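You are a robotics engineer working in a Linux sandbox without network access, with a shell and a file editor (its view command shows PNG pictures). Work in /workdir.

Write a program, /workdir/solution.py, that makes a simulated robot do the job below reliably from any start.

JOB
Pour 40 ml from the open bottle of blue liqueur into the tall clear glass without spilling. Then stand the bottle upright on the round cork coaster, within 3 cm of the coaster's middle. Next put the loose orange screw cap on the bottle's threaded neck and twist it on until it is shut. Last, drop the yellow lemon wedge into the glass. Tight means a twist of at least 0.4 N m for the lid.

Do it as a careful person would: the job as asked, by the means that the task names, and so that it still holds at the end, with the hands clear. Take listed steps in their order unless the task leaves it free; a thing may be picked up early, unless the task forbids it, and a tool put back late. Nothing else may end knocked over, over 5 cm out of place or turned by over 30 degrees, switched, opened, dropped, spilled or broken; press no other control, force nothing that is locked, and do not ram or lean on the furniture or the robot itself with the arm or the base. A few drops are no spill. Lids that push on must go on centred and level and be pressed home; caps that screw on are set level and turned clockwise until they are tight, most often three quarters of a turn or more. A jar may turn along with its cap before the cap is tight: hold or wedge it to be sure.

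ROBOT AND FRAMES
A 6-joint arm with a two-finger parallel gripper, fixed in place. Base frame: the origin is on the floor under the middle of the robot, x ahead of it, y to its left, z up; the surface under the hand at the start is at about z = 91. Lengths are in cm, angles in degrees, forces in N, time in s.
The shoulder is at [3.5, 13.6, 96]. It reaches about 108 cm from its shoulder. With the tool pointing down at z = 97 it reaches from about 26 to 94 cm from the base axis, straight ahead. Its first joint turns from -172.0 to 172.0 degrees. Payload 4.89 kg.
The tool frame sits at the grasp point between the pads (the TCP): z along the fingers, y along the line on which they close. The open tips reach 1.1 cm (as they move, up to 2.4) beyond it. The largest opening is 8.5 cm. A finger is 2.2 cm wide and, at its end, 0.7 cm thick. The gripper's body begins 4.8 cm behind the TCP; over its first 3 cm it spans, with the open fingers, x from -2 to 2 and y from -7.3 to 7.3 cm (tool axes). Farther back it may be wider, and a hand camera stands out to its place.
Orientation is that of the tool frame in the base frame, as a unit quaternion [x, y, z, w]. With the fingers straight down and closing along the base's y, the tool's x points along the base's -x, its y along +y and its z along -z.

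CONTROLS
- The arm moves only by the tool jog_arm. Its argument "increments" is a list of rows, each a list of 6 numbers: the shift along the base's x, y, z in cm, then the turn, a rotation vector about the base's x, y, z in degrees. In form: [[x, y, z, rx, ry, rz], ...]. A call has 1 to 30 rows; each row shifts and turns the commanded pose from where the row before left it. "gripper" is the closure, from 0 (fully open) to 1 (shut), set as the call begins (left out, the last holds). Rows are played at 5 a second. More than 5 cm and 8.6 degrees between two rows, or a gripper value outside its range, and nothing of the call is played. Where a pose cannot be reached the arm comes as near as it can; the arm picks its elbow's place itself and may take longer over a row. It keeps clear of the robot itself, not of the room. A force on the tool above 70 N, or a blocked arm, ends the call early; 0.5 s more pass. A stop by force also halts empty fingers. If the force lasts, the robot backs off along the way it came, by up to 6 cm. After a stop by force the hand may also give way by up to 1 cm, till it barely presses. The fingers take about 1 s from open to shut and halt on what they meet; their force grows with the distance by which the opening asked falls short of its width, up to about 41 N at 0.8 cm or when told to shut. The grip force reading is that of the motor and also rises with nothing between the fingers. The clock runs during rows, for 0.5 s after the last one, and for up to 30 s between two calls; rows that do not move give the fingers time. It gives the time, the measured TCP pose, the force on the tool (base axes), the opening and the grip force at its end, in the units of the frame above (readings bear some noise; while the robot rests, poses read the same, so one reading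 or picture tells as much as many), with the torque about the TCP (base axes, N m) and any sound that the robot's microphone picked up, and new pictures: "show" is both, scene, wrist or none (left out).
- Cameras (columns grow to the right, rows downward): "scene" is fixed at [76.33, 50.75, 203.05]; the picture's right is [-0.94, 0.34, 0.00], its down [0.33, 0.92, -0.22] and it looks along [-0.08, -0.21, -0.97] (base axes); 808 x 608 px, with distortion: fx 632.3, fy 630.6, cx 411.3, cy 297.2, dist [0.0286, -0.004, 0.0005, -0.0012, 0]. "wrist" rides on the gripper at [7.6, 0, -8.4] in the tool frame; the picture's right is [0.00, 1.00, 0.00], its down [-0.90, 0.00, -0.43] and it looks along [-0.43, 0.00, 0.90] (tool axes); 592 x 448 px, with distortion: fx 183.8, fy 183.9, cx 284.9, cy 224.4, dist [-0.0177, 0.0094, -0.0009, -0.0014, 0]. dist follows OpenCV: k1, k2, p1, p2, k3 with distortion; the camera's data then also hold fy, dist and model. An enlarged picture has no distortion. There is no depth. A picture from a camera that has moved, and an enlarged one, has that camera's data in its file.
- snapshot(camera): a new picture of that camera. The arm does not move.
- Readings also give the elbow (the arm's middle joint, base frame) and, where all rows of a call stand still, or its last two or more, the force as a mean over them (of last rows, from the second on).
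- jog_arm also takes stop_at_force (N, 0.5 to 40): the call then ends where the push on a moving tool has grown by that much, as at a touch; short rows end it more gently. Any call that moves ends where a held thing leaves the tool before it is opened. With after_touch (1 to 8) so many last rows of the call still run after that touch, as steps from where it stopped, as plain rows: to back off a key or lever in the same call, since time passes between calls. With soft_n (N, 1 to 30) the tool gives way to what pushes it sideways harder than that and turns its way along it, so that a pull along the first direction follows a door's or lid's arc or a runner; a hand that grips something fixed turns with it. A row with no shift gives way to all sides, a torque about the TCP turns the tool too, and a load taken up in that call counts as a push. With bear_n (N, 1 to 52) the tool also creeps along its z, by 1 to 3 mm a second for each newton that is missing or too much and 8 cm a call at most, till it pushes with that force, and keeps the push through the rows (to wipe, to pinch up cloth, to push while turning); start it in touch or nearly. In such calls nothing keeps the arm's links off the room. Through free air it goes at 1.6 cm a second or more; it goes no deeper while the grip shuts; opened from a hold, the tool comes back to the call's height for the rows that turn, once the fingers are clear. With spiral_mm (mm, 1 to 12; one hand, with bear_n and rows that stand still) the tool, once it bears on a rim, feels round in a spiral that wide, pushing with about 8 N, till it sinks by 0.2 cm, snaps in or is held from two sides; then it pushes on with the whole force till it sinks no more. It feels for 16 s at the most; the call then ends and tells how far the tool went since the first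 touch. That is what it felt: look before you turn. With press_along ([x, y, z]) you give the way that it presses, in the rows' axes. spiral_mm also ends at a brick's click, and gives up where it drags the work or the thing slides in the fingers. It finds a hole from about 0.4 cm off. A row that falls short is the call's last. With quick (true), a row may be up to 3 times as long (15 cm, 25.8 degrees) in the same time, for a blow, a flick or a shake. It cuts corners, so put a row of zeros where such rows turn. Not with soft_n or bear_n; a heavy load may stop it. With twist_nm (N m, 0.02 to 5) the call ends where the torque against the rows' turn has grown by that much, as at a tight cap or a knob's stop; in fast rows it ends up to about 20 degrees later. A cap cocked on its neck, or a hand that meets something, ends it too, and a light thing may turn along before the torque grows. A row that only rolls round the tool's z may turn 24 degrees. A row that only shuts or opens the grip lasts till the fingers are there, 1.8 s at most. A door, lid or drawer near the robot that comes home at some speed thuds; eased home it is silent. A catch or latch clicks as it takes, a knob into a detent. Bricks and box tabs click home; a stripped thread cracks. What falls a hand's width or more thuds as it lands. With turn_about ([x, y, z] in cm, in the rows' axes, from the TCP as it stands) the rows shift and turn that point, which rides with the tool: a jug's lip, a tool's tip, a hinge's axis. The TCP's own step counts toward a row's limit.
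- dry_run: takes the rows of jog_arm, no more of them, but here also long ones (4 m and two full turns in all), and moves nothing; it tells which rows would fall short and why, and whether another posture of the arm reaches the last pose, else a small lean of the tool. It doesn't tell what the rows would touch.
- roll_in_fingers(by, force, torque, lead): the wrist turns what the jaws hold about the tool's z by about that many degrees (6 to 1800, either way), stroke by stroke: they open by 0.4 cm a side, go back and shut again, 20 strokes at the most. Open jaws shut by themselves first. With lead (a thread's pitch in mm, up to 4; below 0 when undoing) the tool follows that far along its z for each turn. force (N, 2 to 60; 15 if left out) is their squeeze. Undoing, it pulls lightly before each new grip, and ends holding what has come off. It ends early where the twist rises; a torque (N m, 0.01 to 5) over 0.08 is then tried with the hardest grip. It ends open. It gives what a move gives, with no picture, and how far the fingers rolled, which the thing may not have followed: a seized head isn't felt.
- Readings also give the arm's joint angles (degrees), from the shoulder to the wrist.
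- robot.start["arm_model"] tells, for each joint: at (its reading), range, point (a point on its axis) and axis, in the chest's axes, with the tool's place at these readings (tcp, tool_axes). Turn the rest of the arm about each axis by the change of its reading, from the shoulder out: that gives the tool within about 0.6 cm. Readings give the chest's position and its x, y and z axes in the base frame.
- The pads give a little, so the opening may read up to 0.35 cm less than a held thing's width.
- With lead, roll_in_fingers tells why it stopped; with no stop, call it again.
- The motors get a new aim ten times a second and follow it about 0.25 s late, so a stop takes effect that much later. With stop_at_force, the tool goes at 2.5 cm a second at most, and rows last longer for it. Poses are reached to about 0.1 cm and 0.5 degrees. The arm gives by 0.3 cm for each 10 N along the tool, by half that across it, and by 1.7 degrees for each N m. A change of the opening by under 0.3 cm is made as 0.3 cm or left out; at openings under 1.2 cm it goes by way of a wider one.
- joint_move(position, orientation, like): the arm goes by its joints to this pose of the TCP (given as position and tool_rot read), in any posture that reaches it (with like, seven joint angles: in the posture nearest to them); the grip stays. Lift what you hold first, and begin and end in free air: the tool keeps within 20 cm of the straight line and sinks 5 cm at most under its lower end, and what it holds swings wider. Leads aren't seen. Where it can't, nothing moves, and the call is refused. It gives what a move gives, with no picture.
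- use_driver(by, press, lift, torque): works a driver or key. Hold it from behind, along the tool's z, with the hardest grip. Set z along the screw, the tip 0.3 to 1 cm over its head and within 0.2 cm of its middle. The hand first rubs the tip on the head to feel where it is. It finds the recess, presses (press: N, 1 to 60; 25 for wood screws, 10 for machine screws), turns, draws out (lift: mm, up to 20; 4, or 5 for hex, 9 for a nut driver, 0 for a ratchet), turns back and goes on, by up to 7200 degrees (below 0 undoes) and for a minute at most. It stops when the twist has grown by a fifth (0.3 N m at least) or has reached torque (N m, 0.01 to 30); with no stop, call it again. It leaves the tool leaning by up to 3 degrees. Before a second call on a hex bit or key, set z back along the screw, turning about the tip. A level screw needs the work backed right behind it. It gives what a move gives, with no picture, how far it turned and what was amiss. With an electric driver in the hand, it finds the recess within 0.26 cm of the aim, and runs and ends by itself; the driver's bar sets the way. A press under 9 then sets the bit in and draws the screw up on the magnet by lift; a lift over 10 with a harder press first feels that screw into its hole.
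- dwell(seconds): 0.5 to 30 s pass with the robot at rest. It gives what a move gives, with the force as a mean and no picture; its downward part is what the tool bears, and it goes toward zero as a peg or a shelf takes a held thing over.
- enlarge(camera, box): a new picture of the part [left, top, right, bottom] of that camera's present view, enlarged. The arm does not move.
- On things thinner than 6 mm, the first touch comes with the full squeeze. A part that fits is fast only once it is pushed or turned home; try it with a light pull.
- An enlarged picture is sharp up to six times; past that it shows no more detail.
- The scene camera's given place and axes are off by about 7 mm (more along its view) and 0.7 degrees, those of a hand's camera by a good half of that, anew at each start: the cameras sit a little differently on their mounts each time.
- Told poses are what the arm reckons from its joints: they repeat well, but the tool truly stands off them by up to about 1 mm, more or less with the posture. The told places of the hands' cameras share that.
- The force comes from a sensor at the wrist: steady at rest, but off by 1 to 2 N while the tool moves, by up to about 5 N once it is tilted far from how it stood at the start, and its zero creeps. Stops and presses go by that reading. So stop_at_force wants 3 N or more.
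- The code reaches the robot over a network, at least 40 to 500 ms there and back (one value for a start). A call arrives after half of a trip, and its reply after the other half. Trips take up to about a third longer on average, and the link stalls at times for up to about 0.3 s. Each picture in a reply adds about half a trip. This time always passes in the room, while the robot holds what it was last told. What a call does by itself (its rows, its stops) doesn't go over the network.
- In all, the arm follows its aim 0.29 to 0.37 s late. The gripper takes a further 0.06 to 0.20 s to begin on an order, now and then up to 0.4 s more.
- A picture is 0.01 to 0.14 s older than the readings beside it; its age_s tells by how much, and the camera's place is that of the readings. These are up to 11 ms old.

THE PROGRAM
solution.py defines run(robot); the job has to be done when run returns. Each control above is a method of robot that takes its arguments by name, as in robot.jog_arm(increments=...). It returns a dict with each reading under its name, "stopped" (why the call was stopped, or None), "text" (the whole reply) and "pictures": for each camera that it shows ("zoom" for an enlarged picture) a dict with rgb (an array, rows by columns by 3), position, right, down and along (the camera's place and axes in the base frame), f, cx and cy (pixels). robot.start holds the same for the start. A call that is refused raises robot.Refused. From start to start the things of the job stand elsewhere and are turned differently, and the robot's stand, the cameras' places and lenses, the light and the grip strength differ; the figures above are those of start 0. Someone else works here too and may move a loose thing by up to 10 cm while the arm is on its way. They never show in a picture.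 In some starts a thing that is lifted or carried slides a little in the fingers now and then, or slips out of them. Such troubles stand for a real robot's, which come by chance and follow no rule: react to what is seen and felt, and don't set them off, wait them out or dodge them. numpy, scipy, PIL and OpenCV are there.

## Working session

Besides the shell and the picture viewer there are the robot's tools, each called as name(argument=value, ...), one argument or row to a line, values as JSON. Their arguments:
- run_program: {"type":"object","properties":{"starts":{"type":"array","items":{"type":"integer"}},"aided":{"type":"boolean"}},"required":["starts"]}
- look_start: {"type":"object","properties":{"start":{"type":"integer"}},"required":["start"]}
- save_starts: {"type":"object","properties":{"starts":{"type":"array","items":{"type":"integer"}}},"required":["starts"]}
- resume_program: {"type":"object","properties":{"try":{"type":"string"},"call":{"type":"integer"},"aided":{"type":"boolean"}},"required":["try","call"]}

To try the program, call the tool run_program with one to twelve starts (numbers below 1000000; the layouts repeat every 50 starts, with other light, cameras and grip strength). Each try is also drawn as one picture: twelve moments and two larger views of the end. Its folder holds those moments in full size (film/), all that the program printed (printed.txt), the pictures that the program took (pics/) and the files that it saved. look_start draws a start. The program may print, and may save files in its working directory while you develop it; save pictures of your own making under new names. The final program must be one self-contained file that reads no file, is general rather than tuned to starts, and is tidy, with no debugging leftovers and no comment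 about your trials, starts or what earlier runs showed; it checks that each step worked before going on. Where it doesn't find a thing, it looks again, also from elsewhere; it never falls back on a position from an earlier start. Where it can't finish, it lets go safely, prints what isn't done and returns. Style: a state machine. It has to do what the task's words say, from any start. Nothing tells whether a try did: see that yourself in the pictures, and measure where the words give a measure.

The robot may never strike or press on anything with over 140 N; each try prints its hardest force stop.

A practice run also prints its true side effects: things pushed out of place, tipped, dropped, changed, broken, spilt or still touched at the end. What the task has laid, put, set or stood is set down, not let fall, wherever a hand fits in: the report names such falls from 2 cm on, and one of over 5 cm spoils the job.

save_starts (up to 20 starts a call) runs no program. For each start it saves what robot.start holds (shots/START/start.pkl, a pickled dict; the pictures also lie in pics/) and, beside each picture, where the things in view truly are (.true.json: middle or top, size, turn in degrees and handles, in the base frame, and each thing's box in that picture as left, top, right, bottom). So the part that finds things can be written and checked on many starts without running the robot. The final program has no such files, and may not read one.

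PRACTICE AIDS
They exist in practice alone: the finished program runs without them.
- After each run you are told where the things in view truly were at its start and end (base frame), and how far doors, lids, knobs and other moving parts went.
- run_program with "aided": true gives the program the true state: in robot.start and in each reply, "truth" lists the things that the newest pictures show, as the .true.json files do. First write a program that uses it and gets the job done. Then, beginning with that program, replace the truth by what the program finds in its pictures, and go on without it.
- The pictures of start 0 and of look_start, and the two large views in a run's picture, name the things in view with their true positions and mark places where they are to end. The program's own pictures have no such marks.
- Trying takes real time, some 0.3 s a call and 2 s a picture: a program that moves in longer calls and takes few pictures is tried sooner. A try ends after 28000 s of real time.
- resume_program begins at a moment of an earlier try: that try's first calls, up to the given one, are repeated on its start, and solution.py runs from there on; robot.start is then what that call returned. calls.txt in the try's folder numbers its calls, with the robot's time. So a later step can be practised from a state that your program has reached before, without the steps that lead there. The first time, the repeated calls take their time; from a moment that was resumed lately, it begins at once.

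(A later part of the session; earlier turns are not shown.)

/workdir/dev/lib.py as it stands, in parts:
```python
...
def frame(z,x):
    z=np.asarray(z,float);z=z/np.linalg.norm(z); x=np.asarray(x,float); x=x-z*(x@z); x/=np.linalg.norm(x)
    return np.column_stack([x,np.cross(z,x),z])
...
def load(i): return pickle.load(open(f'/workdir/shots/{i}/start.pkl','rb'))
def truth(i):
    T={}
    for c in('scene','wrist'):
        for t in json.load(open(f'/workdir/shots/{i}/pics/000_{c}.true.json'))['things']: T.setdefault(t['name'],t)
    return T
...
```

View /workdir/dev/m.jpg

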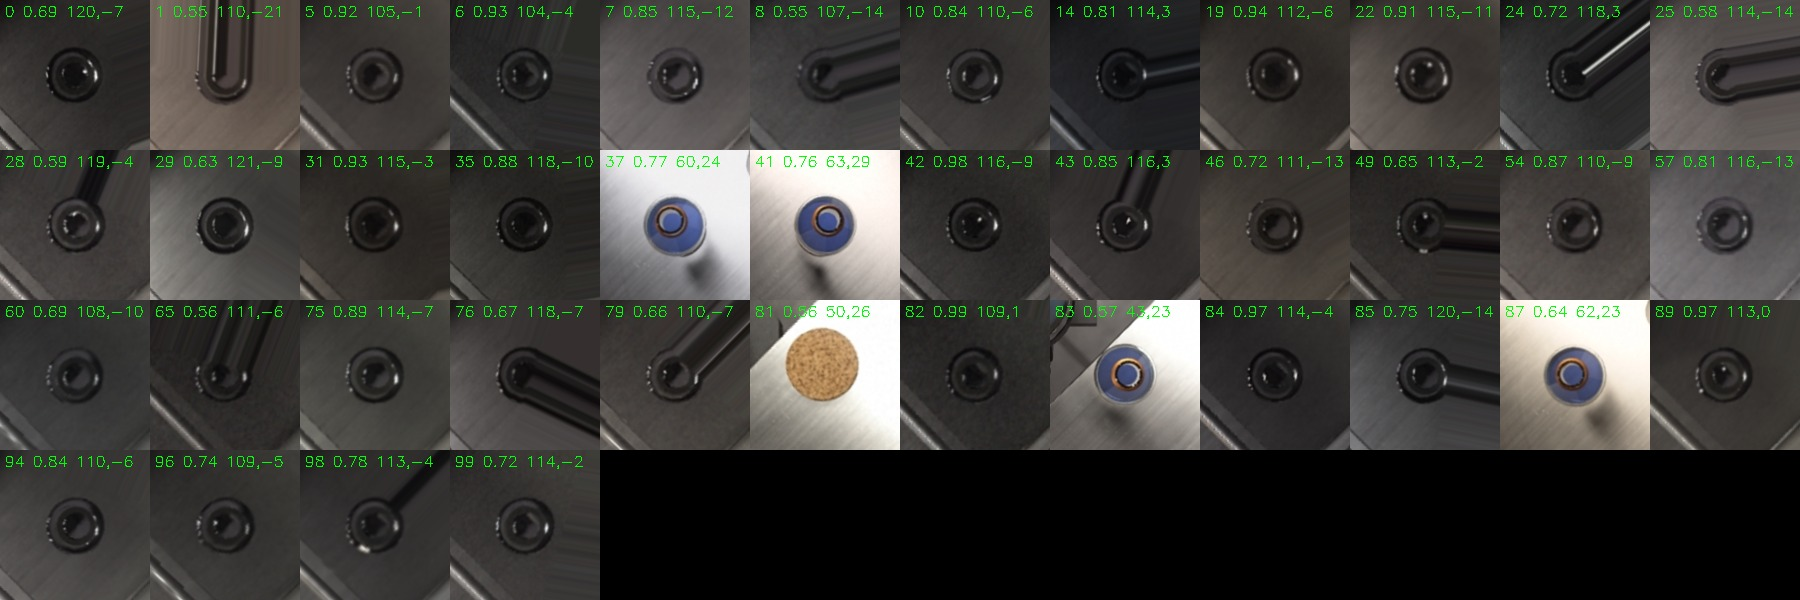

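```bash
cd /workdir; for d in 006_start0 007_start0 008_start0; do echo == $d; sed -n '/def run/,$p' runs/$d/solution.py | cut -c1-220; cut -c1-190 runs/$d/printed.txt | head -60; done; grep -il -e sound -e heard -e microphone runs/*/*.txt; cat runs/025_start6/pics/052_zoom.json
```

```text
== 006_start0
def run(robot):
    A=Arm(robot)
    G=np.array([84.8,40.5,91]); h=heading(45); y=heading(-45)
    lip=np.array([17.8,1.2,0])
    def at(th,dz=2.0):
        R=side(45)@rot(UP,th); return G+UP*(15+dz)-y*0.8-R@lip,R
    def weigh(s=2):
        r=robot.dwell(seconds=s); return r['mean force']+r['wrist_torque']+[r['time']]
    A.go(A.p+UP*2)
    for th,dz in((30,14),(60,7),(75,3)):
        r=A.go(*at(th,dz),w=4); print(th,r['position'],r['stopped'])
    for i in range(8): print('ref',weigh(3))
    A.snap('wrist','w75'); A.snap('scene','s75')
    w0=weigh(3)[2]
    for th in np.arange(78,92,0.5):
        r=A.go(*at(th),w=1); R=A.R
        w=weigh(1); print(th,round(np.degrees(np.arccos(R[2,0])),2),w,[l for l in r['text'].split('\n') if 'sound' in l])
        if w[2]-w0>0.2:
            A.zoom('scene',[280,345,410,443],'zs%.1f'%th); A.snap('wrist','wp')
            for i in range(3): print('   ',weigh(1))
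            break
    A.go(*at(75,3),w=3)
    for i in range(4): print('ref',weigh(3))
    for th,dz in((60,7),(30,14)):
        r=A.go(*at(th,dz),w=4)
    A.go(G-y*14+h*0+UP*19,side(45))
    A.go(G-y*14-h*8+UP*14,side(45))
    r=A.snap('wrist','wg'); print(r.get('truth'))
    c=r['pictures']['wrist']; u,v=project(c,G+UP*2); print(u,v)
    A.zoom('wrist',[u-50,v-38,u+50,v+38],'zg')
    A.zoom('scene',[280,345,410,443],'zs')
    A.zoom('wrist',[200,170,380,310],'zb')
30 [77.23, 48.04, 105.22] None
60 [72.9, 52.41, 105.11] None
75 [71.87, 53.48, 105.57] None
ref [0.98, 0.47, -10.93, -0.15, -0.47, 0.0, 28.7]
ref [1.06, 0.49, -10.96, -0.15, -0.46, -0.02, 32.3]
ref [1.07, 0.51, -10.98, -0.16, -0.46, -0.03, 35.9]
ref [1.06, 0.54, -10.98, -0.14, -0.48, 0.0, 39.5]
ref [1.06, 0.52, -11.01, -0.14, -0.48, 0.01, 43.0]
ref [1.05, 0.51, -10.96, -0.15, -0.46, 0.01, 46.6]
ref [1.07, 0.51, -10.95, -0.16, -0.47, -0.01, 50.2]
ref [1.06, 0.51, -10.95, -0.15, -0.46, 0.01, 53.8]
78.0 78.16 [1.22, 0.62, -10.94, -0.19, -0.43, 0.02, 60.6] []
78.5 78.63 [0.85, 0.89, -10.74, -0.19, -0.45, -0.07, 63.1] []
    [0.83, 0.9, -10.75, -0.19, -0.45, -0.08, 65.0]
    [0.84, 0.9, -10.77, -0.2, -0.44, -0.08, 66.6]
    [0.84, 0.91, -10.75, -0.19, -0.45, -0.07, 68.2]
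ref [0.75, 1.09, -10.95, -0.18, -0.46, -0.09, 72.9]
ref [0.77, 1.09, -10.94, -0.19, -0.45, -0.11, 76.5]
ref [0.73, 1.08, -10.94, -0.19, -0.45, -0.11, 80.1]
ref [0.72, 1.07, -10.93, -0.19, -0.45, -0.09, 83.7]
[{'name': 'blue curacao bottle', 'centre': [69.3, 44.7, 107.8], 'size': [7.4, 7.4, 29.8], 'yaw': 104.0, 'tilt': 0, 'foot_top_z': [92.9, 122.8]}, {'name': 'tall glass', 'centre': [84.8, 40.5,
393.6946552766598 307.12492282964683
== 007_start0
def run(robot):
    A=Arm(robot)
    G=np.array([84.8,40.5,91]); h=heading(45); y=heading(-45)
    lip=np.array([17.8,1.2,0])
    def at(th,dz=2.0):
        R=side(45)@rot(UP,th); return G+UP*(15+dz)-y*0.8-R@lip,R
    def weigh(s=2):
        r=robot.dwell(seconds=s); return r['mean force']+r['wrist_torque']+[r['time']]
    A.go(A.p+UP*2)
    for th,dz in((30,14),(60,7),(75,3),(80,2)):
        r=A.go(*at(th,dz),w=4); print(th,r['position'],r['stopped'])
    w0=weigh(3)[2]; cur=80; drop=0
    for th in np.arange(80.5,92,0.5):
        p0,R0=at(cur);p1,R1=at(th); cur=th
        r=A.jog([np.r_[p1-p0,rotvec(R1@R0.T)]]); R=A.R
        w=[weigh(1) for i in range(3)]; print(th,round(np.degrees(np.arccos(R[2,0])),2),r['ft_force'],[l for l in r['text'].split('\n') if 'sound' in l])
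        for x in w: print('      ',x)
        if th>=83: A.zoom('scene',[280,345,410,443],'zs%.1f'%th)
        if w[2][2]-w0>0.55 or w[2][2]-w[0][2]>0.1:
            A.snap('wrist','wp')
            for i in range(8): print('   ',weigh(1))
            A.zoom('scene',[280,345,410,443],'zs%.1fb'%th)
            break
    A.go(*at(75,3),w=3)
    for i in range(2): print('ref',weigh(3))
    for th,dz in((60,7),(30,14)):
        r=A.go(*at(th,dz),w=4)
    A.go(G-y*14+h*0+UP*19,side(45))
    A.go(G-y*14-h*8+UP*14,side(45))
    r=A.snap('wrist','wg')
    c=r['pictures']['wrist']; u,v=project(c,G+UP*2); print(u,v)
    A.zoom('wrist',[u-50,v-38,u+50,v+38],'zg')
    A.zoom('scene',[280,345,410,443],'zs')
    A.zoom('wrist',[200,170,380,310],'zb')
30 [77.24, 48.06, 105.21] None
60 [72.91, 52.39, 105.12] None
75 [71.88, 53.49, 105.59] None
80 [71.74, 53.58, 106.09] None
80.5 80.42 [0.7, 0.9, -11.5] []
       [0.62, 0.75, -11.49, -0.07, -0.5, -0.1, 32.4]
       [0.65, 0.77, -11.5, -0.09, -0.48, -0.13, 34.0]
       [0.62, 0.78, -11.49, -0.1, -0.46, -0.1, 35.5]
81.0 80.88 [1.1, 0.8, -11.2] []
       [1.1, 0.86, -11.25, -0.13, -0.45, -0.03, 38.1]
       [1.11, 0.82, -11.25, -0.14, -0.45, -0.05, 39.7]
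       [1.11, 0.82, -11.27, -0.13, -0.45, -0.07, 41.2]
81.5 81.72 [0.8, 0.6, -11.0] []
       [0.92, 0.7, -11.08, -0.15, -0.45, -0.09, 43.8]
       [0.92, 0.69, -11.06, -0.17, -0.43, -0.08, 45.4]
       [0.92, 0.69, -11.03, -0.15, -0.45, -0.08, 47.0]
82.0 81.87 [0.9, 0.7, -11.1] []
       [0.84, 0.78, -11.17, -0.13, -0.47, -0.08, 49.5]
       [0.86, 0.78, -11.19, -0.13, -0.46, -0.09, 51.1]
       [0.84, 0.76, -11.19, -0.13, -0.46, -0.09, 52.7]
82.5 82.29 [0.7, 0.8, -11.0] []
       [0.69, 0.72, -11.11, -0.14, -0.45, -0.06, 55.2]
       [0.68, 0.73, -11.13, -0.14, -0.44, -0.08, 56.8]
       [0.7, 0.74, -11.09, -0.12, -0.46, -0.07, 58.4]
83.0 83.24 [1.1, 0.7, -11.3] []
       [1.07, 0.84, -11.2, -0.13, -0.45, -0.04, 60.9]
       [1.08, 0.84, -11.2, -0.14, -0.43, -0.07, 62.5]
       [1.06, 0.84, -11.23, -0.13, -0.44, -0.07, 64.1]
83.5 83.45 [1.1, 0.7, -11.3] []
       [1.1, 0.81, -11.22, -0.11, -0.45, -0.05, 66.8]
       [1.1, 0.82, -11.21, -0.13, -0.44, -0.03, 68.3]
       [1.1, 0.79, -11.23, -0.13, -0.43, -0.04, 69.9]
84.0 83.94 [0.9, 0.3, -11.3] []
       [0.97, 0.59, -11.23, -0.1, -0.46, -0.05, 72.6]
       [0.96, 0.57, -11.23, -0.14, -0.43, -0.02, 74.2]
       [0.97, 0.56, -11.23, -0.13, -0.43, -0.02, 75.8]
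84.5 84.81 [1.0, 0.7, -11.1] []
       [0.94, 0.75, -11.21, -0.08, -0.45, -0.05, 78.4]
       [0.92, 0.72, -11.19, -0.11, -0.42, -0.03, 80.0]
       [0.91, 0.74, -11.16, -0.09, -0.43, -0.05, 81.6]
85.0 84.81 [0.7, 0.9, -11.3] []
       [0.82, 0.88, -11.12, -0.11, -0.43, -0.08, 84.3]
       [0.82, 0.9, -11.09, -0.11, -0.42, -0.06, 85.8]
       [0.83, 0.87, -11.09, -0.1, -0.44, -0.07, 87.4]
85.5 85.71 [0.7, 0.7, -10.8] []
       [0.9, 0.73, -10.99, -0.07, -0.43, -0.05, 90.1]
       [0.87, 0.72, -10.89, -0.08, -0.43, -0.03, 91.7]
       [0.9, 0.74, -10.8, -0.09, -0.43, -0.05, 93.3]
    [0.89, 0.74, -10.71, -0.1, -0.41, -0.06, 95.2]
    [0.89, 0.73, -10.67, -0.09, -0.42, -0.02, 96.8]
    [0.9, 0.74, -10.64, -0.08, -0.44, -0.03, 98.4]
    [0.89, 0.75, -10.63, -0.12, -0.4, -0.04, 100.0]
    [0.89, 0.77, -10.62, -0.09, -0.41, -0.07, 101.6]
    [0.9, 0.73, -10.61, -0.08, -0.43, -0.07, 103.2]
    [0.89, 0.76, -10.61, -0.1, -0.42, -0.08, 104.8]
    [0.89, 0.77, -10.59, -0.1, -0.42, -0.04, 106.3]
ref [0.64, 0.96, -10.05, -0.2, -0.45, -0.1, 111.6]
ref [0.58, 0.98, -10.06, -0.22, -0.44, -0.12, 115.2]
394.3972046000488 307.98435020909864
== 008_start0
def run(robot):
    A=Arm(robot)
    G=np.array([84.8,40.5,91]); C=np.array([70.2,26.2,91.6]); h=heading(45); y=heading(-45)
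    def look(name,P,w=50,full=True):
        r=A.snap('wrist','w'+name); c=r['pictures']['wrist']; u,v=project(c,P); print(name,u,v,A.p)
        A.zoom('wrist',[u-w,v-w*.757,u+w,v+w*.757],'z'+name)
    A.go(G-y*17-h*22+UP*14,side(45)); look('a',G+UP*2)
    A.go(G-y*17-h*15+UP*13,side(45)@rot(UP,65)); look('b',G+UP*2)
    A.go(G-y*17-h*15+UP*17,side(45))
    A.go(C+UP*17,side(45)); r=A.go(C+UP*11,v=0.4,stop_at_force=6); print(r['text'][:300])
    A.grip(8.5,3); A.go(A.p-h*10); look('c',C+UP*28,60)
    A.go(A.p+UP*19); look('d',C+UP*28,60)
    A.go(A.p-y*20)
    hh=heading(0)
    A.go(G-hh*15+UP*32,side(0))
    R=side(0)@rot(UP,90)
    A.go(G-hh*15+UP*32+heading(90)*8,R)
    A.go(G-hh*15+UP*8.5+heading(90)*8,R); look('e',G+UP*2); look('f',G+UP*8,110)
a 371.95601372284244 247.69698546234503 [ 57.21  36.99 105.01]
b 443.416615322423 107.2041124523573 [ 62.24  41.93 104.03]
time: 136.6
position: [70.22, 26.19, 103.76]
tool_rot: [0.652, 0.271, 0.656, -0.267]
ft_force: [0.7, 0.8, -8.5]
wrist_torque: [-0.08, -0.27, -0.09]
finger_gap: 7.3
grasp_force: 38.8
joint angles: [-5.2, 18.9, 0.0, 106.1, 35.4, -40.0, -0.2]
elbow: [19.79, -0.58, 136.2]
joints allow a turn about the t
c 285.5473718882955 12.110909433638454 [ 63.04  19.09 103.75]
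Traceback (most recent call last):
  File "solution.py", line 13, in run
    A.grip(8.5,3); A.go(A.p-h*10); look('c',C+UP*28,60)
                                   ~~~~^^^^^^^^^^^^^^^^
  File "solution.py", line 8, in look
    A.zoom('wrist',[u-w,v-w*.757,u+w,v+w*.757],'z'+name)
    ~~~~~~^^^^^^^^^^^^^^^^^^^^^^^^^^^^^^^^^^^^^^^^^^^^^^
  File "/workdir/dev/lib.py", line 88, in zoom
    def zoom(s,cam,box,name): return s.keep(name,s.robot.enlarge(camera=cam,box=[float(b) for b in box]))
                                                 ~~~~~~~~~~~~~~~^^^^^^^^^^^^^^^^^^^^^^^^^^^^^^^^^^^^^^^^
Refused: -33.30909056636155 is not a number from 0 to 448
{"position": [58.79, 29.37, 125.35], "right": [-0.8632, -0.505, 0.0007], "down": [-0.4552, 0.7786, 0.4319], "along": [-0.2187, 0.3725, -0.9019], "f": 538.8, "cx": 294.7, "cy": -21.3, "age_s": 0.028}
```

```bash
mkdir -p /workdir/dev/src; cd /workdir/dev/src; cat > a_head.py <<'E'
"""Pour a measure of liqueur, stand and cap the bottle, and garnish the glass.

The fixed camera finds the things and notices when they are moved. The hand camera, calibrated on
the coaster, gives the places that the fingers go to, and the level in the glass. Lengths are in cm,
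angles in degrees, forces in N, torques in N m and volumes in ml.
"""
import itertools

import cv2
import numpy as np
from numpy.linalg import norm
from scipy.optimize import least_squares
from scipy.spatial.transform import Rotation

# The job.
MEASURE = 40.0
TIGHT = 0.4

# The things.
COUNTER = 91.0
COASTER_RADIUS, COASTER_HEIGHT = 5.0, 0.6
BOTTLE_RADIUS, BOTTLE_HEIGHT = 3.7, 29.8
MOUTH_RADIUS = 1.27
COLLAR_RADIUS, COLLAR_FOOT, COLLAR_TOP = 1.73, 27.15, 27.5
CAP_RADIUS, CAP_HEIGHT = 1.75, 2.4
CAPPED_HEIGHT = 30.1
RIM_RADIUS, GLASS_HEIGHT = 3.05, 15.0
BORE_RADIUS, GLASS_FLOOR = 2.73, 1.2
WEDGE_LENGTH, WEDGE_WIDTH, WEDGE_HEIGHT = 4.8, 2.1, 1.8
NEWTON_PER_ML = 0.0105

# The arm and its hand.
BASE = np.array([6.0, 0.0, 96.0])
UPPER_ARM, FOREARM, WRIST_SIDE, WRIST_OUT, HAND = 42.5, 39.2, 13.4, 10.0, 24.2
JOINT_RANGE = np.array([[-167, -92, 4, -63, -166, -172], [167, 109, 161, 270, 166, 172]])
OPEN, FINGER_TIP, FINGER_HALF_WIDTH, PALM = 8.5, 2.35, 1.1, 4.8
OVERHAND, SIDEWAYS = 1, -1  # the two postures of the wrist: the sign of the fifth joint
BOTTLE_GRIP = 12.0  # height of the grip above the bottle's foot

X, Y, UP = np.eye(3)
STILL = [0.0] * 6


class Trouble(Exception):
    """A step could not be carried through."""


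# ---------------------------------------------------------------- geometry

def turn(axis, degrees):
    return Rotation.from_rotvec(np.asarray(axis) * degrees, degrees=True).as_matrix()


def turn_between(first, second):
    """Rotation vector that takes the first axes to the second."""
    return Rotation.from_matrix(second @ np.swapaxes(first, -1, -2)).as_rotvec(degrees=True)


def heading(azimuth):
    return turn(UP, azimuth) @ X


def azimuth_of(vector):
    return np.degrees(np.arctan2(vector[1], vector[0]))


def at(spot, height):
    """The point that high above the counter at a spot."""
    return np.array([spot[0], spot[1], COUNTER + height])


def downward(azimuth, lean=0.0):
    """Fingers down with the camera towards the azimuth; a lean swings the fingers that way."""
    return turn(UP, azimuth) @ turn(Y, -lean) @ np.diag([1.0, -1.0, -1.0])


def level(azimuth):
    """Fingers level and pointing along the azimuth, with the camera on top."""
    return downward(azimuth, 90)


def skeleton(joints):
    """Tool place, tool axes and the points along the arm, for one or many sets of joint angles."""
    swing, shoulder, bend, pitch, yaw, roll = np.radians(np.moveaxis(joints, -1, 0))[..., None]
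    ahead = np.cos(swing) * X + np.sin(swing) * Y
    left = np.cross(UP, ahead)

    def tilted(angle):
        return np.sin(angle) * ahead + np.cos(angle) * UP

    elbow = BASE + UPPER_ARM * tilted(shoulder)
    first = elbow + FOREARM * tilted(shoulder + bend)
    second = first + WRIST_SIDE * left
    back, out = tilted(shoulder + bend - pitch), tilted(shoulder + bend - pitch + np.pi / 2)
    third = second + WRIST_OUT * out
    z, across = np.cos(yaw) * left - np.sin(yaw) * back, np.sin(yaw) * left + np.cos(yaw) * back
    x = np.sin(roll) * across - np.cos(roll) * out
    points = BASE + WRIST_SIDE * left, elbow + WRIST_SIDE * left, elbow, first, second, third
    return third + HAND * z, np.stack([x, np.cross(z, x), z], -1), np.stack(points, -2)


def joints_for(place, axes, posture):
    """Joint angles that reach a pose with the elbow up, or None."""
    wrist = place - HAND * axes[:, 2] - BASE
    if norm(wrist[:2]) < WRIST_SIDE + 3:
        return None
    swing = azimuth_of(wrist) - np.degrees(np.arcsin(WRIST_SIDE / norm(wrist[:2])))
    plane = turn(UP, swing)
    wrist, z = wrist @ plane, axes[:, 2] @ plane
    tilt = np.arctan2(-posture * z[0], -posture * z[2])
    out, up = wrist[0] - WRIST_OUT * np.cos(tilt), wrist[2] + WRIST_OUT * np.sin(tilt)
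    stretch = (out ** 2 + up ** 2 - UPPER_ARM ** 2 - FOREARM ** 2) / (2 * UPPER_ARM * FOREARM)
    if abs(stretch) > 1:
        return None
    bend = np.arccos(stretch)
    shoulder = np.arctan2(out, up) - np.arctan2(FOREARM * np.sin(bend), UPPER_ARM + FOREARM * stretch)
    yaw = posture * np.arccos(np.clip(z[1], -1, 1))
    joints = np.r_[swing, np.degrees([shoulder, bend, shoulder + bend - tilt, yaw]), 0.0]
    joints[3] = (joints[3] + 76) % 360 - 76
    joints[5] = azimuth_of(axes[:, 0] @ skeleton(joints)[1])
    return joints if (joints > JOINT_RANGE[0]).all() and (joints < JOINT_RANGE[1]).all() else None


def raised(joints, height, pull):
    """The same turn of the wrist, with the tool at least that high and drawn in by `pull`."""
    place, _, points = skeleton(joints)
    out, _, up = (points[3] - BASE) @ turn(UP, joints[0])
    reach = UPPER_ARM + FOREARM - 1.5
    up = min(up + max(height - place[2], 0), reach - 10)
    out = min(max(out - pull, min(out, 30)), np.sqrt(reach ** 2 - up ** 2))
    stretch = (out ** 2 + up ** 2 - UPPER_ARM ** 2 - FOREARM ** 2) / (2 * UPPER_ARM * FOREARM)
    bend = np.arccos(np.clip(stretch, -1, 1))
    shoulder = np.arctan2(out, up) - np.arctan2(FOREARM * np.sin(bend), UPPER_ARM + FOREARM * stretch)
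    shoulder, bend = np.degrees([shoulder, bend])
    pitch = joints[3] + shoulder + bend - joints[1] - joints[2]
    return np.array([joints[0], shoulder, bend, pitch, joints[4], joints[5]])


def between(corners, step):
    """Joint angles along straight legs through the corners, at most `step` apart."""
    legs = [np.linspace(a, b, int(abs(b - a).max() / step) + 2)[1:] for a, b in zip(corners, corners[1:])]
    return np.vstack([corners[0], *legs])


E
cat > b_room.py <<'E'
# ---------------------------------------------------------------- room and planning

def hand_balls(gap, load):
    """Balls (x, y, z, radius) in the tool frame round the hand and what it holds."""
    half, tip = gap / 2, np.interp(gap, [3.4, 5, 7.3, OPEN], [FINGER_TIP, 2.15, 1.55, 1.1])
    finger = [(half + 0.3, tip - 1.1, 1.1), (half + 0.6, -1.3, 1.4), (half + 1.2, -3.6, 1.9),
              (4.2 + 0.3 * half, -6.3, 2.1), (3.8, -9.0, 2.6)]
    balls = [(0, side * y, z, radius) for y, z, radius in finger for side in (-1, 1)]
    balls += [(0, 0, -7.6, 2.7), (0, 0, -11.5, 4.3), (0, 0, -15.5, 4.5), (0, 0, -20, 4.8), (8.2, 0, -10, 3.3)]
    if load == "bottle":
        balls += [(x, 0, 0, 3.9) for x in (-8.1, -5, -2, 1, 4, 7)] + [(x, 0, 0, 1.8) for x in (12, 14.2, 16.4)]
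        balls += [(-11, y, z, 1.2) for y, z in ((2.8, 0), (-2.8, 0), (0, 2.8), (0, -2.8))]
    elif load:
        balls += [(x, 0, 1.2, 1.3) for x in (-1, 1)]
    return np.array(balls)


def arm_balls():
    """Balls round the arm: the shares of the skeleton's points in their centres, and their radii."""
    shares, radii = [], []
    for link, count, radius in ((0, 5, 6.5), (2, 6, 5.5), (3, 2, 6.0), (4, 2, 6.0)):
        for share in np.linspace(0, 1, count + 1)[1 if link != 2 else 0:]:
            shares.append(np.eye(6)[link] * (1 - share) + np.eye(6)[link + 1] * share)
            radii.append(radius)
    return np.array(shares), np.array(radii)


ARM_SHARES, ARM_RADII = arm_balls()
BIG_LINKS = 10  # the first so many balls lie where the hand could swing into its own arm

POSTS = {  # upright cylinders (radius, height) round each thing
    "bottle": [(BOTTLE_RADIUS, 23.5), (2.0, 31.0)],
    "glass": [(3.2, GLASS_HEIGHT)],
    "coaster": [(COASTER_RADIUS, COASTER_HEIGHT)],
    "cap": [(CAP_RADIUS, CAP_HEIGHT)],
    "lemon": [(WEDGE_LENGTH / 2, WEDGE_HEIGHT)],
    "lime": [(WEDGE_LENGTH / 2, WEDGE_HEIGHT)],
}


class Room:
    """Where the things stand, and which moves keep clear of them.

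    Walls run along the counter's edges, so the rectangle in those directions round everything that
    has stood in the room is free of them. Moves are chosen to stay inside it.
    """

    def __init__(self, eye):
        self.eye = eye
        self.spots = {}
        self.edges = np.eye(2)
        self.filled = [(*BASE[:2], 25.0)]

    def put(self, name, spot):
        self.spots[name] = np.array(spot[:2], float)
        self.filled.append((*spot[:2], POSTS[name][0][0] + 1.5))

    def balls(self, joints, gap, load):
        place, axes, points = skeleton(np.atleast_2d(joints))
        hand = hand_balls(gap, load)
        centres = place[:, None] + hand[:, :3] @ np.swapaxes(axes, 1, 2)
        return np.concatenate([ARM_SHARES @ points, centres], 1), np.r_[ARM_RADII, hand[:, 3]]

    def note_arm(self, joints, gap):
        centres, radii = self.balls(joints, gap, None)
        self.filled += [(x, y, radius) for (x, y, _), radius in zip(centres[0], radii)]

    def clearance(self, joints, gap, load=None, handled=()):
        """For each set of joint angles: the least gap to a thing, and the reach past the free rectangle."""
        centres, radii = self.balls(joints, gap, load)
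        posts = np.array([(*BASE[:2], 8.0, 12.0)] + [(*spot, *post) for name, spot in self.spots.items()
                                                     if name not in handled for post in POSTS[name]])
        beside = norm(centres[:, :, None, :2] - posts[:, :2], axis=-1) - posts[:, 2]
        above = centres[:, :, None, 2] - COUNTER - posts[:, 3]
        gaps = np.where((beside > 0) & (above > 0), np.hypot(beside, above), np.maximum(beside, above))
        gaps[:, :BIG_LINKS, 0] = np.inf
        gaps = np.minimum(gaps.min(-1), centres[..., 2] - COUNTER) - radii
        own = norm(centres[:, len(ARM_RADII):, None] - centres[:, None, :BIG_LINKS], axis=-1)
        own -= radii[len(ARM_RADII):, None] + radii[:BIG_LINKS]

        filled = np.array(self.filled)
        inside, ours = filled[:, :2] @ self.edges, centres[..., :2] @ self.edges
        low, high = (inside - filled[:, 2:]).min(0), (inside + filled[:, 2:]).max(0)
        past = np.maximum(low - ours, ours - high).max(-1) + radii
        return np.minimum(gaps.min(1), own.min((1, 2))), past.max(1).clip(0)

    def hidden(self, joints, gap, point, radius):
        """How deeply the arm stands in the fixed camera's view of a disc."""
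        centres, radii = self.balls(joints, gap, None)
        sight = (self.eye - point) / norm(self.eye - point)
        along = np.maximum((centres - point) @ sight, 0)
        return max(0.0, (radii + radius - norm(centres - point - along[..., None] * sight, axis=-1)).max())

    def cost(self, poses, posture, gap, load=None, handled=()):
        """How awkward a run of poses is: infinite if one is out of reach or touches something."""
        joints = []
        for pose in poses:
            joints.append(joints_for(*pose, posture))
            if joints[-1] is None:
                return np.inf
        joints = np.array(joints)
        gaps, past = self.clearance(joints, gap, load, handled)
        if gaps.min() < -0.3 or abs(np.diff(joints, axis=0)).max(initial=0) > 100:
            return np.inf
        wrist_in_line = np.maximum(abs(abs(joints[:, 4]) - 90) - 55, 0).max()
        stretched = np.maximum(abs(joints[:, 2] - 85) - 62, 0).max()
        return 3 * np.maximum(2.5 - gaps, 0).mean() ** 2 + 2 * past.max() + 0.4 * wrist_in_line + 0.3 * stretched

    def route(self, start, goal, gap, load=None):
        """Corners of a path in joint space that keeps clear of everything."""
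        margin = np.minimum(self.clearance(np.array([start, goal]), gap, load)[0] - 0.2, 3.5)
        ends = skeleton(np.array([start, goal]))[0]
        paths = [[start, goal]]
        for height, pull in itertools.product(COUNTER + np.array([8, 16, 24, 32, 38, 46, 54]), (0, 12, 25)):
            up, over = raised(start, height, pull), raised(goal, height, pull)
            straight_up, straight_down = raised(start, height, 0), raised(goal, height, 0)
            paths += [[start, up, goal], [start, over, goal], [start, up, over, goal]]
            for middle in ((up + over) / 2, np.r_[up[:3], over[3] + sum(up[1:3] - over[1:3]), over[4:]],
                           np.r_[over[:3], up[3] + sum(over[1:3] - up[1:3]), up[4:]]):
                paths.append([start, straight_up, middle, straight_down, goal])

        def cost(path):
            joints = between(path, 2.5)
            if (joints < JOINT_RANGE[0] - 3).any() or (joints > JOINT_RANGE[1] + 3).any():
                return np.inf
            gaps, past = self.clearance(joints, gap, load)
            place = skeleton(joints)[0]
            wanted = np.minimum(margin + 0.25 * norm(place[:, None] - ends, axis=-1), 3.5).min(1)
            if (gaps < np.minimum(wanted, 1.0) - 0.5).any():
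                return np.inf
            return norm(np.diff(place, axis=0), axis=1).sum() / 10 + len(joints) / 20 \
                + 8 * np.maximum(wanted - gaps, 0).max() + 2 * past.max()

        return cheapest(((cost(path), path) for path in paths), "no clear way for the arm")


def cheapest(options, trouble):
    cost, choice = min(options, key=lambda option: option[0], default=(np.inf, None))
    if not np.isfinite(cost):
        raise Trouble(trouble)
    return choice


def azimuths(spot, widest=80, step=8):
    """Directions for a level hand at a spot, with a small cost for turning away from the robot's own."""
    return [(abs(off) / 60, azimuth_of(spot - BASE[:2]) + off) for off in range(-widest, widest + 1, step)]


def plan_calibration(room):
    """Two heights over the coaster, and at each two turns of the hand half a circle apart."""
    def options():
        spot = room.spots["coaster"]
        inward = np.r_[BASE[:2] - spot, 0] / norm(BASE[:2] - spot)
        for azimuth, (low, high), shift in itertools.product(
                azimuth_of(inward) + np.arange(-15, 166, 30), ((6, 21), (10, 24), (18, 33)), range(0, 360, 60)):
            aside = heading(shift)
            places = at(spot, high) + 6 * aside + 0.2 * high * inward, at(spot, low) + 0.2 * low * (aside + inward)
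            poses = [(place, downward(azimuth - roll)) for roll in range(0, 181, 30) for place in places]
            yield room.cost(poses, OVERHAND, OPEN) + low / 3, (places, azimuth)
    return cheapest(options(), "no room to look at the coaster")


def bottle_poses(spot, azimuth, base=0.0):
    """The hand round a bottle that stands `base` above the counter, short of it, and looking down on it."""
    axes = level(azimuth)
    grip = at(spot, base + BOTTLE_GRIP)
    return [(grip, axes), (grip - 7.5 * axes[:, 2], axes), (grip - 7.5 * axes[:, 2] + 17 * UP, axes)]


def plan_bottle_grip(room, spot, base=0.0):
    def options():
        for extra, azimuth in azimuths(spot):
            poses = bottle_poses(spot, azimuth, base)
            lifted = [(poses[0][0] + rise * UP, poses[0][1]) for rise in (3, 6)]
            yield extra + room.cost(poses, SIDEWAYS, OPEN, None, ["bottle"]) \
                + room.cost(lifted, SIDEWAYS, 7.3, "bottle", ["bottle"]), azimuth
    return cheapest(options(), "no way to have the hand round the bottle")


class Pour:
    """Poses that tip the held bottle over the glass by rolling the level hand."""

    def __init__(self, glass, azimuth, side):
        self.glass, self.azimuth, self.side = glass, azimuth, side
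        self.mouth = (BOTTLE_HEIGHT - BOTTLE_GRIP) * X  # in the tool frame

    def axes(self, tilt):
        return level(self.azimuth) @ turn(UP, self.side * tilt)

    def pose(self, tilt, flowing):
        """The pose at a tilt, for a bottle that begins to run at about the tilt `flowing`."""
        lip = self.mouth + self.side * MOUTH_RADIUS * Y
        target = at(self.glass, GLASS_HEIGHT + 2.0) - 0.6 * self.side * level(self.azimuth)[:, 1]
        place = target - self.axes(max(tilt, flowing)) @ lip
        lowest = BOTTLE_GRIP * np.cos(np.radians(tilt)) + BOTTLE_RADIUS * np.sin(np.radians(tilt))
        place[2] = max(place[2], COUNTER + lowest + 4.0)
        return place, self.axes(tilt)

    def gauging(self, flowing):
        """The pose, drawn back from the glass, in which the hand camera sees the level."""
        place, axes = self.pose(flowing - 22, flowing)
        return place - 16 * axes[:, 2] - 2 * UP, axes


def plan_pour(room, flowing):
    def options():
        glass = room.spots["glass"]
        for (extra, azimuth), side in itertools.product(azimuths(glass, 96), (1, -1)):
            pour = Pour(glass, azimuth, side)
            poses = [pour.pose(tilt, flowing) for tilt in (0, 25, 50, flowing - 15, flowing + 5)]
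            cost = room.cost([pour.gauging(flowing), *poses], SIDEWAYS, 7.3, "bottle", ["glass"])
            if np.isfinite(cost):
                joints = joints_for(*poses[3], SIDEWAYS)
                yield extra + cost + room.hidden(joints, 7.3, at(glass, GLASS_HEIGHT + 2), 4.0), pour
    return cheapest(options(), "no way to tip the bottle over the glass")


def palm_pose(spot, azimuth, above=0.0):
    """The open hand with its palm on the cap of the bottle that stands on the coaster."""
    return at(spot, COASTER_HEIGHT + CAPPED_HEIGHT - PALM + above), downward(azimuth)


def plan_stand(room):
    """The coaster's middle, or as little nearer to the robot as lets the palm reach the cap."""
    middle = room.spots["coaster"]
    inward = (BASE[:2] - middle) / norm(BASE[:2] - middle)
    for shift in np.arange(0, 2.5, 0.2):
        spot = middle + shift * inward
        joints = joints_for(*palm_pose(spot, azimuth_of(inward), 0.5), OVERHAND)
        if joints is not None and joints[2] > 14:
            break
    return spot


def plan_screwing(room, leans):
    """The lean of the fingers on the cap, the azimuth to begin at, and how far one stroke turns."""
    def options():
        spot = room.spots["bottle"]
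        inward = azimuth_of(BASE[:2] - spot)
        grip = at(spot, COASTER_HEIGHT + BOTTLE_HEIGHT + 1.0)
        for lean, azimuth in itertools.product(leans, inward + np.arange(-40, 181, 10)):
            cost = room.cost([(grip + 3.5 * UP, downward(azimuth, lean))], OVERHAND, 3.5, "cap", ["bottle"])
            stroke = 0
            while stroke < 320 and np.isfinite(cost):
                poses = [(grip, downward(azimuth - angle, lean)) for angle in (stroke, stroke + 20)]
                more = room.cost(poses, OVERHAND, 5.0, None, ["bottle"])
                if more > cost + 12:
                    break
                stroke += 20
            if stroke >= 60:
                yield cost + abs(lean) / 2 + (320 - stroke) / 25, (lean, azimuth, stroke)
    return cheapest(options(), "no way to bring the cap onto the bottle")


def pinch_place(spot, axes, gap, floor):
    """Where the tool goes so that the pads close on a low thing with their lowest corner at `floor`."""
    corner = FINGER_TIP * -axes[2, 2] + FINGER_HALF_WIDTH * abs(axes[2, 0]) + (gap / 2 + 0.7) * abs(axes[2, 1])
    place = at(spot, 0) - (FINGER_TIP - 0.9) * axes[:, 2]
    place[2] = COUNTER + floor + corner
    return place


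def pinch_poses(spot, axes, gap, floor):
    """The pinch itself, and the pose above it from which the hand camera looks."""
    place = pinch_place(spot, axes, gap, floor)
    return [(place, axes), (place + 2.5 * UP - 4.5 * axes[:, 2], axes)]


def plan_cap_grip(room, lean):
    def options():
        spot = room.spots["cap"]
        for off in range(-160, 161, 20):
            axes = downward(azimuth_of(BASE[:2] - spot) + off, lean)
            yield room.cost(pinch_poses(spot, axes, 5.5, 0.5), OVERHAND, 5.5, None, ["cap"]) + abs(off - 60) / 200, axes
    return cheapest(options(), "no way to take the cap")


def plan_lemon_grip(room, lengthwise):
    """Tool axes that close the fingers across the wedge, leaning only as much as the reach asks."""
    def options():
        for back, skew, lean, bank in itertools.product(
                (0, 180), (0, -12, 12), (0, -15, 15, -30, 30, -42, 42, -54, 54), (0, -8, 8, -16, 16)):
            axes = downward(lengthwise + back + skew, lean) @ turn(X, bank)
            poses = pinch_poses(room.spots["lemon"], axes, 4.5, 0.2)
            yield room.cost(poses, OVERHAND, 4.5, None, ["lemon"]) + abs(skew) / 3 + abs(lean) / 8 + abs(bank) / 2, axes
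    return cheapest(options(), "no way to take the lemon wedge")


def plan_drop(room, held):
    """A pose that holds the wedge end down over the glass; `held` is its middle and length in the tool frame."""
    def options():
        glass = room.spots["glass"]
        middle, lengthwise = held
        for off, lean in itertools.product(range(-170, 181, 15), range(-80, 81, 10)):
            axes = downward(azimuth_of(glass - BASE[:2]) + off, lean)
            slope = np.degrees(np.arcsin(abs(axes[2] @ lengthwise)))
            place = at(glass, GLASS_HEIGHT + 2.6) - axes @ middle
            if slope > 45:
                yield room.cost([(place, axes), (place + 5 * UP, axes)], OVERHAND, 4.5, "lemon") \
                    + max(70 - slope, 0) / 5 + abs(lean) / 40, (place, axes)
    return cheapest(options(), "no way to hold the wedge over the glass")


E
cat > c_vision.py <<'E'
# ---------------------------------------------------------------- pictures

class View:
    """A picture with its camera; `mount` (shift, turn) corrects the camera's told pose."""

    def __init__(self, picture, mount):
        self.rgb = picture["rgb"].astype(np.float32)
        self.told_place = np.array(picture["position"], float)
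        self.told_axes = np.column_stack([picture[axis] for axis in ("right", "down", "along")])
        self.focal = np.array([picture["f"], picture.get("fy") or picture["f"]])
        self.middle = np.array([picture["cx"], picture["cy"]])
        self.size = np.array(self.rgb.shape[1::-1])
        self.lens = np.zeros(5) if picture.get("dist") is None else np.array(picture["dist"], float)
        self.place, self.axes = self.mounted(mount)

    def mounted(self, mount):
        return self.told_place + self.told_axes @ mount[:3], self.told_axes @ turn(mount[3:], 1)

    def rays(self, points):
        """The points in the camera's own axes."""
        return (np.asarray(points, float) - self.place) @ self.axes

    def landing(self, rays, heights, mount):
        """Where rays would meet their heights if the camera were mounted otherwise."""
        place, axes = self.mounted(mount)
        rays = rays @ axes.T
        return place[:2] + rays[..., :2] * ((heights - place[2]) / rays[..., 2])[..., None]

    def pixels(self, points):
        rays = self.rays(points)
        x, y = np.moveaxis(rays[..., :2] / np.maximum(rays[..., 2:], 0.01), -1, 0).clip(-2, 2)
        k1, k2, p1, p2, k3 = self.lens
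        r2 = x * x + y * y
        gain = 1 + r2 * (k1 + r2 * (k2 + r2 * k3))
        return self.middle + self.focal * np.stack([x * gain + 2 * p1 * x * y + p2 * (r2 + 2 * x * x),
                                                    y * gain + 2 * p2 * x * y + p1 * (r2 + 2 * y * y)], -1)

    def shows(self, points):
        pixels = self.pixels(points)
        return ((pixels >= 0) & (pixels <= self.size - 1)).all(-1)

    def colours(self, grid):
        """The picture resampled at a grid of points in space."""
        pixels = self.pixels(grid).astype(np.float32)
        pitch = np.median(norm(np.diff(pixels, axis=1), axis=-1))
        source = blur(self.rgb, min(0.45 * pitch, 6)) if pitch > 1.5 else self.rgb
        return cv2.remap(source, pixels, None, cv2.INTER_LINEAR, borderMode=cv2.BORDER_REPLICATE)


def level_grid(spot, half, step, height):
    span = np.arange(-half, half + step / 2, step)
    x, y = np.meshgrid(spot[0] + span, spot[1] + span)
    return np.dstack([x, y, np.full_like(x, COUNTER + height)])


def blur(image, sigma):
    return cv2.GaussianBlur(image, (0, 0), sigma)


def lightness(colours):
    return np.log(colours.mean(-1) + 15)


def tints(colours):
    """Red against blue, and green against red, each as a share of the brightness."""
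    red, green, blue = np.moveaxis(colours, -1, 0)
    total = red + green + blue + 40
    return (red - blue) / total, (green - red) / total


def shifted(image, right, down):
    move = np.float32([[1, 0, right], [0, 1, down]])
    return cv2.warpAffine(image, move, image.shape[::-1], flags=cv2.INTER_LINEAR | cv2.WARP_INVERSE_MAP,
                          borderMode=cv2.BORDER_REPLICATE)


def ring_score(image, radius, width, full, count):
    """For each pixel, how much of the circle round it is a thin ridge `full` high (0 to 1)."""
    score = np.zeros_like(image)
    for angle in np.arange(count) * 2 * np.pi / count:
        c, s = np.cos(angle), np.sin(angle)
        ridge = image - np.maximum(shifted(image, width * c, width * s), shifted(image, -width * c, -width * s))
        score += shifted(np.clip(ridge / full, 0, 1), radius * c, radius * s)
    return score / count


def summit(grid, score, least):
    """The middle of the highest peak of a score, or None if it is too low."""
    top = grid[np.unravel_index(score.argmax(), score.shape)]
    weights = np.maximum(score - 0.8 * score.max(), 0) * (norm(grid - top, axis=-1) < 0.6)
    return np.tensordot(weights, grid[..., :2], 2) / weights.sum() if score.max() >= least else None


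def find_bottle(view, spot, half, base=0.0):
    """A dark mouth over an orange collar over blue liquid."""
    step = 0.16 if half > 8 else 0.08
    grid = level_grid(spot, half, step, base + BOTTLE_HEIGHT)
    mouth = ring_score(-blur(lightness(view.colours(grid)), 0.06 / step), MOUTH_RADIUS / step, 0.4 / step, 0.1, 16)
    warm = tints(view.colours(grid - (BOTTLE_HEIGHT - COLLAR_TOP + 0.2) * UP))[0]
    collar = ring_score(blur(warm, 0.11 / step), 1.6 / step, 0.7 / step, 0.05, 16)
    warm = tints(view.colours(grid - 16 * UP))[0]
    blue = blur(np.clip((cv2.blur(warm, (int(20 / step),) * 2) - warm) / 0.05, 0, 1), 1.5 / step)
    return summit(grid, np.cbrt(mouth * collar * blue) * view.shows(grid), 0.5)


def find_glass(view, spot, half, empty=True):
    """A thin dark ring at the height of the rim; an empty glass is hardly darker than the counter."""
    step = 0.14 if half > 8 else 0.07
    grid = level_grid(spot, half, step, GLASS_HEIGHT)
    light = blur(lightness(view.colours(grid)), 0.09 / step)
    score = ring_score(-light, RIM_RADIUS / step, 0.45 / step, 0.06, 28) * view.shows(grid)
    if empty:
        shade = cv2.blur(light, (int(12 / step),) * 2) - blur(light, 1.2 / step)
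        score *= np.clip(1.8 - shade / 0.15, 0, 1)
    return summit(grid, score, 0.55)


def find_low_things(view, spot, half, bottle=None):
    """Coaster, cap and wedges by colour and size: {name: (spot, azimuth of its length)}."""
    step = 0.2 if half > 8 else 0.08
    grid = level_grid(spot, half, step, 1.2)
    warm, leaf = (tint - np.median(tint) for tint in tints(view.colours(grid)))
    yellow = blur(warm + leaf / 2, 0.12 / step) * view.shows(grid)
    if bottle is not None:
        rays = grid - view.place
        share = ((bottle - view.place[:2]) * rays[..., :2]).sum(-1) / (rays[..., :2] ** 2 + 1e-6).sum(-1)
        mouth = max((COUNTER + BOTTLE_HEIGHT + 1 - view.place[2]) / rays[0, 0, 2], 0)
        nearest = view.place[:2] + share.clip(mouth, 1)[..., None] * rays[..., :2]
        yellow[norm(nearest - bottle, axis=-1) < BOTTLE_RADIUS + 0.3] = 0
    count, labels, stats, _ = cv2.connectedComponentsWithStats((yellow > 0.05).astype(np.uint8))
    found = {}
    for label in range(1, count):
        if stats[label, cv2.CC_STAT_AREA] * step ** 2 < 3:
            continue
        blob = labels == label
        strength = np.percentile(yellow[blob], 80)
        blob &= yellow > strength / 2
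        points = grid[blob][:, :2]
        spreads, directions = np.linalg.eigh(np.cov(points.T))
        width, length = 4 * np.sqrt(np.maximum(spreads, 0))
        hue = np.median(leaf[blob] / np.maximum(warm[blob], 0.01))
        misfits = {
            "coaster": [(width - 9.7) / 1.5, (length - 9.8) / 1.2, (hue + 0.45) / 0.25],
            "cap": [(width - 3.35) / 0.7, (length - 3.9) / 1.4, (hue + 0.45) / 0.25],
            "lemon": [(width - 2.1) / 0.9, (length - 4.3) / 0.9, (hue + 0.16) / 0.2],
            "lime": [(width - 2.2) / 1.0, (length - 4.3) / 1.0, (hue - 0.45) / 0.35],
        }
        name = min(misfits, key=lambda key: norm(misfits[key]))
        misfit = norm(misfits[name]) + max(0.09 - strength, 0) * 40
        if misfit < min(1.5, found.get(name, [np.inf])[0]):
            found[name] = misfit, points.mean(0), azimuth_of(directions[:, 1])
    return {name: (spot, lengthwise) for name, (_, spot, lengthwise) in found.items()}


def counter_edges(view, spots):
    """The two directions of the counter's edges, from the straight lines round the things."""
    grid = level_grid(np.mean(spots, 0), 55, 0.3, 0)
    light = blur(lightness(view.colours(grid)), 1.0)
    slope = cv2.Scharr(light, cv2.CV_32F, 1, 0) + 1j * cv2.Scharr(light, cv2.CV_32F, 0, 1)
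    weights = np.minimum(abs(slope), 1.0) ** 2 * cv2.erode(view.shows(grid).astype(np.uint8), np.ones((9, 9)))
    angles = np.degrees(np.angle(slope)) % 90
    votes = np.bincount(np.round(angles).astype(int).ravel() % 90, weights.ravel(), 90)
    return turn(UP, np.argmax(sum(np.roll(votes, k) for k in range(-2, 3))))[:2, :2]


def outline(view, spot, radius, foot, top, reach):
    """Points on the outline of an upright orange cylinder, each at the height of the edge that forms it."""
    angles = np.radians(np.arange(0, 360, 4))
    outward = np.column_stack([np.cos(angles), np.sin(angles), 0 * angles])
    rim = at(spot, 0) + radius * outward
    facing = ((view.place - rim) * outward).sum(1) > 0
    rim[:, 2] += np.where(facing, foot, top)
    offsets = np.linspace(-reach, reach, 61)
    scans = rim[:, None] + offsets[:, None] * outward[:, None]
    colours = cv2.GaussianBlur(view.colours(scans), (0, 1), 1.2)
    warm = tints(colours)[0]
    drop = warm[:, :-6] - warm[:, 6:]
    rows = np.arange(len(angles))
    near = abs(np.arange(drop.shape[1]) - drop.argmax(1)[:, None]) <= 4
    weights = np.maximum(drop, 0) * near + 1e-9
    edge = (weights * offsets[3:-3]).sum(1) / weights.sum(1)
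    good = (drop[rows, drop.argmax(1)] > 0.035) & view.shows(scans).all(1)
    return (rim + edge[:, None] * outward)[good]


def fit_round(view, spot, radius, foot, top):
    """The axis of an upright orange cylinder near a spot, or None if its outline is not there."""
    for reach in (0.8, 0.35):
        points = outline(view, spot, radius, foot, top, reach)[:, :2]
        if len(points) < 20:
            return None
        fit = least_squares(lambda centre: norm(points - centre, axis=1) - radius, spot, loss="cauchy",
                            f_scale=reach / 10)
        spot = fit.x
    return spot if (abs(fit.fun) < 0.1).sum() >= 25 else None


E
cat > /workdir/dev/build.sh <<'E'
cd /workdir/dev/src && cat [a-z]_*.py > ../core.py
E
sh /workdir/dev/build.sh; cd /workdir; cat > dev/t7.py <<'E'
import sys,time,pickle; sys.path.insert(0,'/workdir/dev')
from lib import load,truth; from core import *
np.set_printoptions(precision=1,suppress=True,linewidth=200)
t0=time.time(); L={}
for i in range(100):
    v=View(load(i)['pictures']['scene'],np.zeros(6)); T=truth(i)
    b=find_bottle(v,(62,25),60); g=find_glass(v,(62,25),60); low=find_low_things(v,(62,25),64,b)
    e=lambda p,n: np.array([99,99]) if p is None else p-T[n]['centre'][:2]
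    E=[e(b,'blue curacao bottle'),e(g,'tall glass'),e(low.get('coaster',[None])[0],'coaster'),e(low.get('lemon',[None])[0],'lemon wedge')]
    ed=counter_edges(v,[s[0] for s in low.values()])
    bad=len(low)<4 or np.abs(np.array(E)-E[2]).max()>1.5
    L[i]={k:s[0]-E[2] for k,s in low.items()}; L[i]['edge']=azimuth_of(ed[:,0])
    if bad: print(i,list(low),*E)
    if 'lemon' in low: L[i]['dy']=(low['lemon'][1]-T['lemon wedge']['yaw']+90)%180-90
print(time.time()-t0); print([round(L[i]['edge']) for i in range(100)]); print([round(L[i].get('dy',99)) for i in range(100)])
print(max(norm(L[i][k]-L[i+50][k]) for i in range(50) for k in ('cap','lime') if k in L[i] and k in L[i+50]))
pickle.dump(L,open('dev/low.pkl','wb'))
E
python dev/t7.py
```

```text
17 ['lime', 'lemon', 'coaster'] [ 0.3 -0.3] [-0.1 -0.3] [ 0.1 -0.3] [-0.   0.1]
27 ['lime', 'lemon', 'coaster'] [-0.2  0.9] [-0.5  0.5] [-0.4  1.4] [-0.8  1.2]
45 ['cap', 'coaster', 'lemon'] [0.4 0.3] [0.4 0.4] [1.4 0.3] [0.9 0.2]
74 ['cap', 'lemon', 'coaster'] [ 0.9 -1.1] [ 1.  -1.1] [ 1.6 -1.4] [ 1.2 -1.2]
92.07761859893799
[46, 45, 1, 45, 45, 45, 45, 45, 46, 44, 45, 45, 46, 45, 45, 45, 45, 45, 45, 44, 45, 44, 45, 45, 45, 45, 46, 45, 46, 45, 46, 46, 46, 46, 45, 45, 45, 46, 46, 45, 44, 46, 44, 46, 45, 46, 44, 45, 46, 45, 46, 45, 1, 45, 45, 45, 45, 45, 46, 46, 46, 45, 46, 45, 46, 45, 46, 46, 45, 45, 45, 45, 46, 46, 45, 46, 46, 45, 45, 45, 45, 45, 45, 45, 45, 45, 45, 46, 45, 44, 45, 46, 46, 46, 46, 45, 45, 45, 44, 45]
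[0, 2, 2, 1, 1, 2, 0, 4, 2, 1, 1, 0, 2, 2, 2, 2, 1, 3, 4, 1, 0, -1, 0, 2, 0, 0, 3, -1, 1, 1, 3, 2, 3, 4, -1, 1, 3, 1, 1, 2, 1, 0, -1, 2, 2, 2, 2, 0, 2, 3, 1, 2, 5, 2, 0, 2, 2, 2, 2, 2, 3, -1, 2, 0, 1, 1, 2, 2, 2, 1, 0, 1, -1, 1, -1, 0, 2, 2, 0, 3, 1, 2, -5, 4, -1, 4, 2, -1, 0, 1, 3, 0, 1, 3, 0, 3, 0, -1, 0, 4]
1.5397432091791952
```

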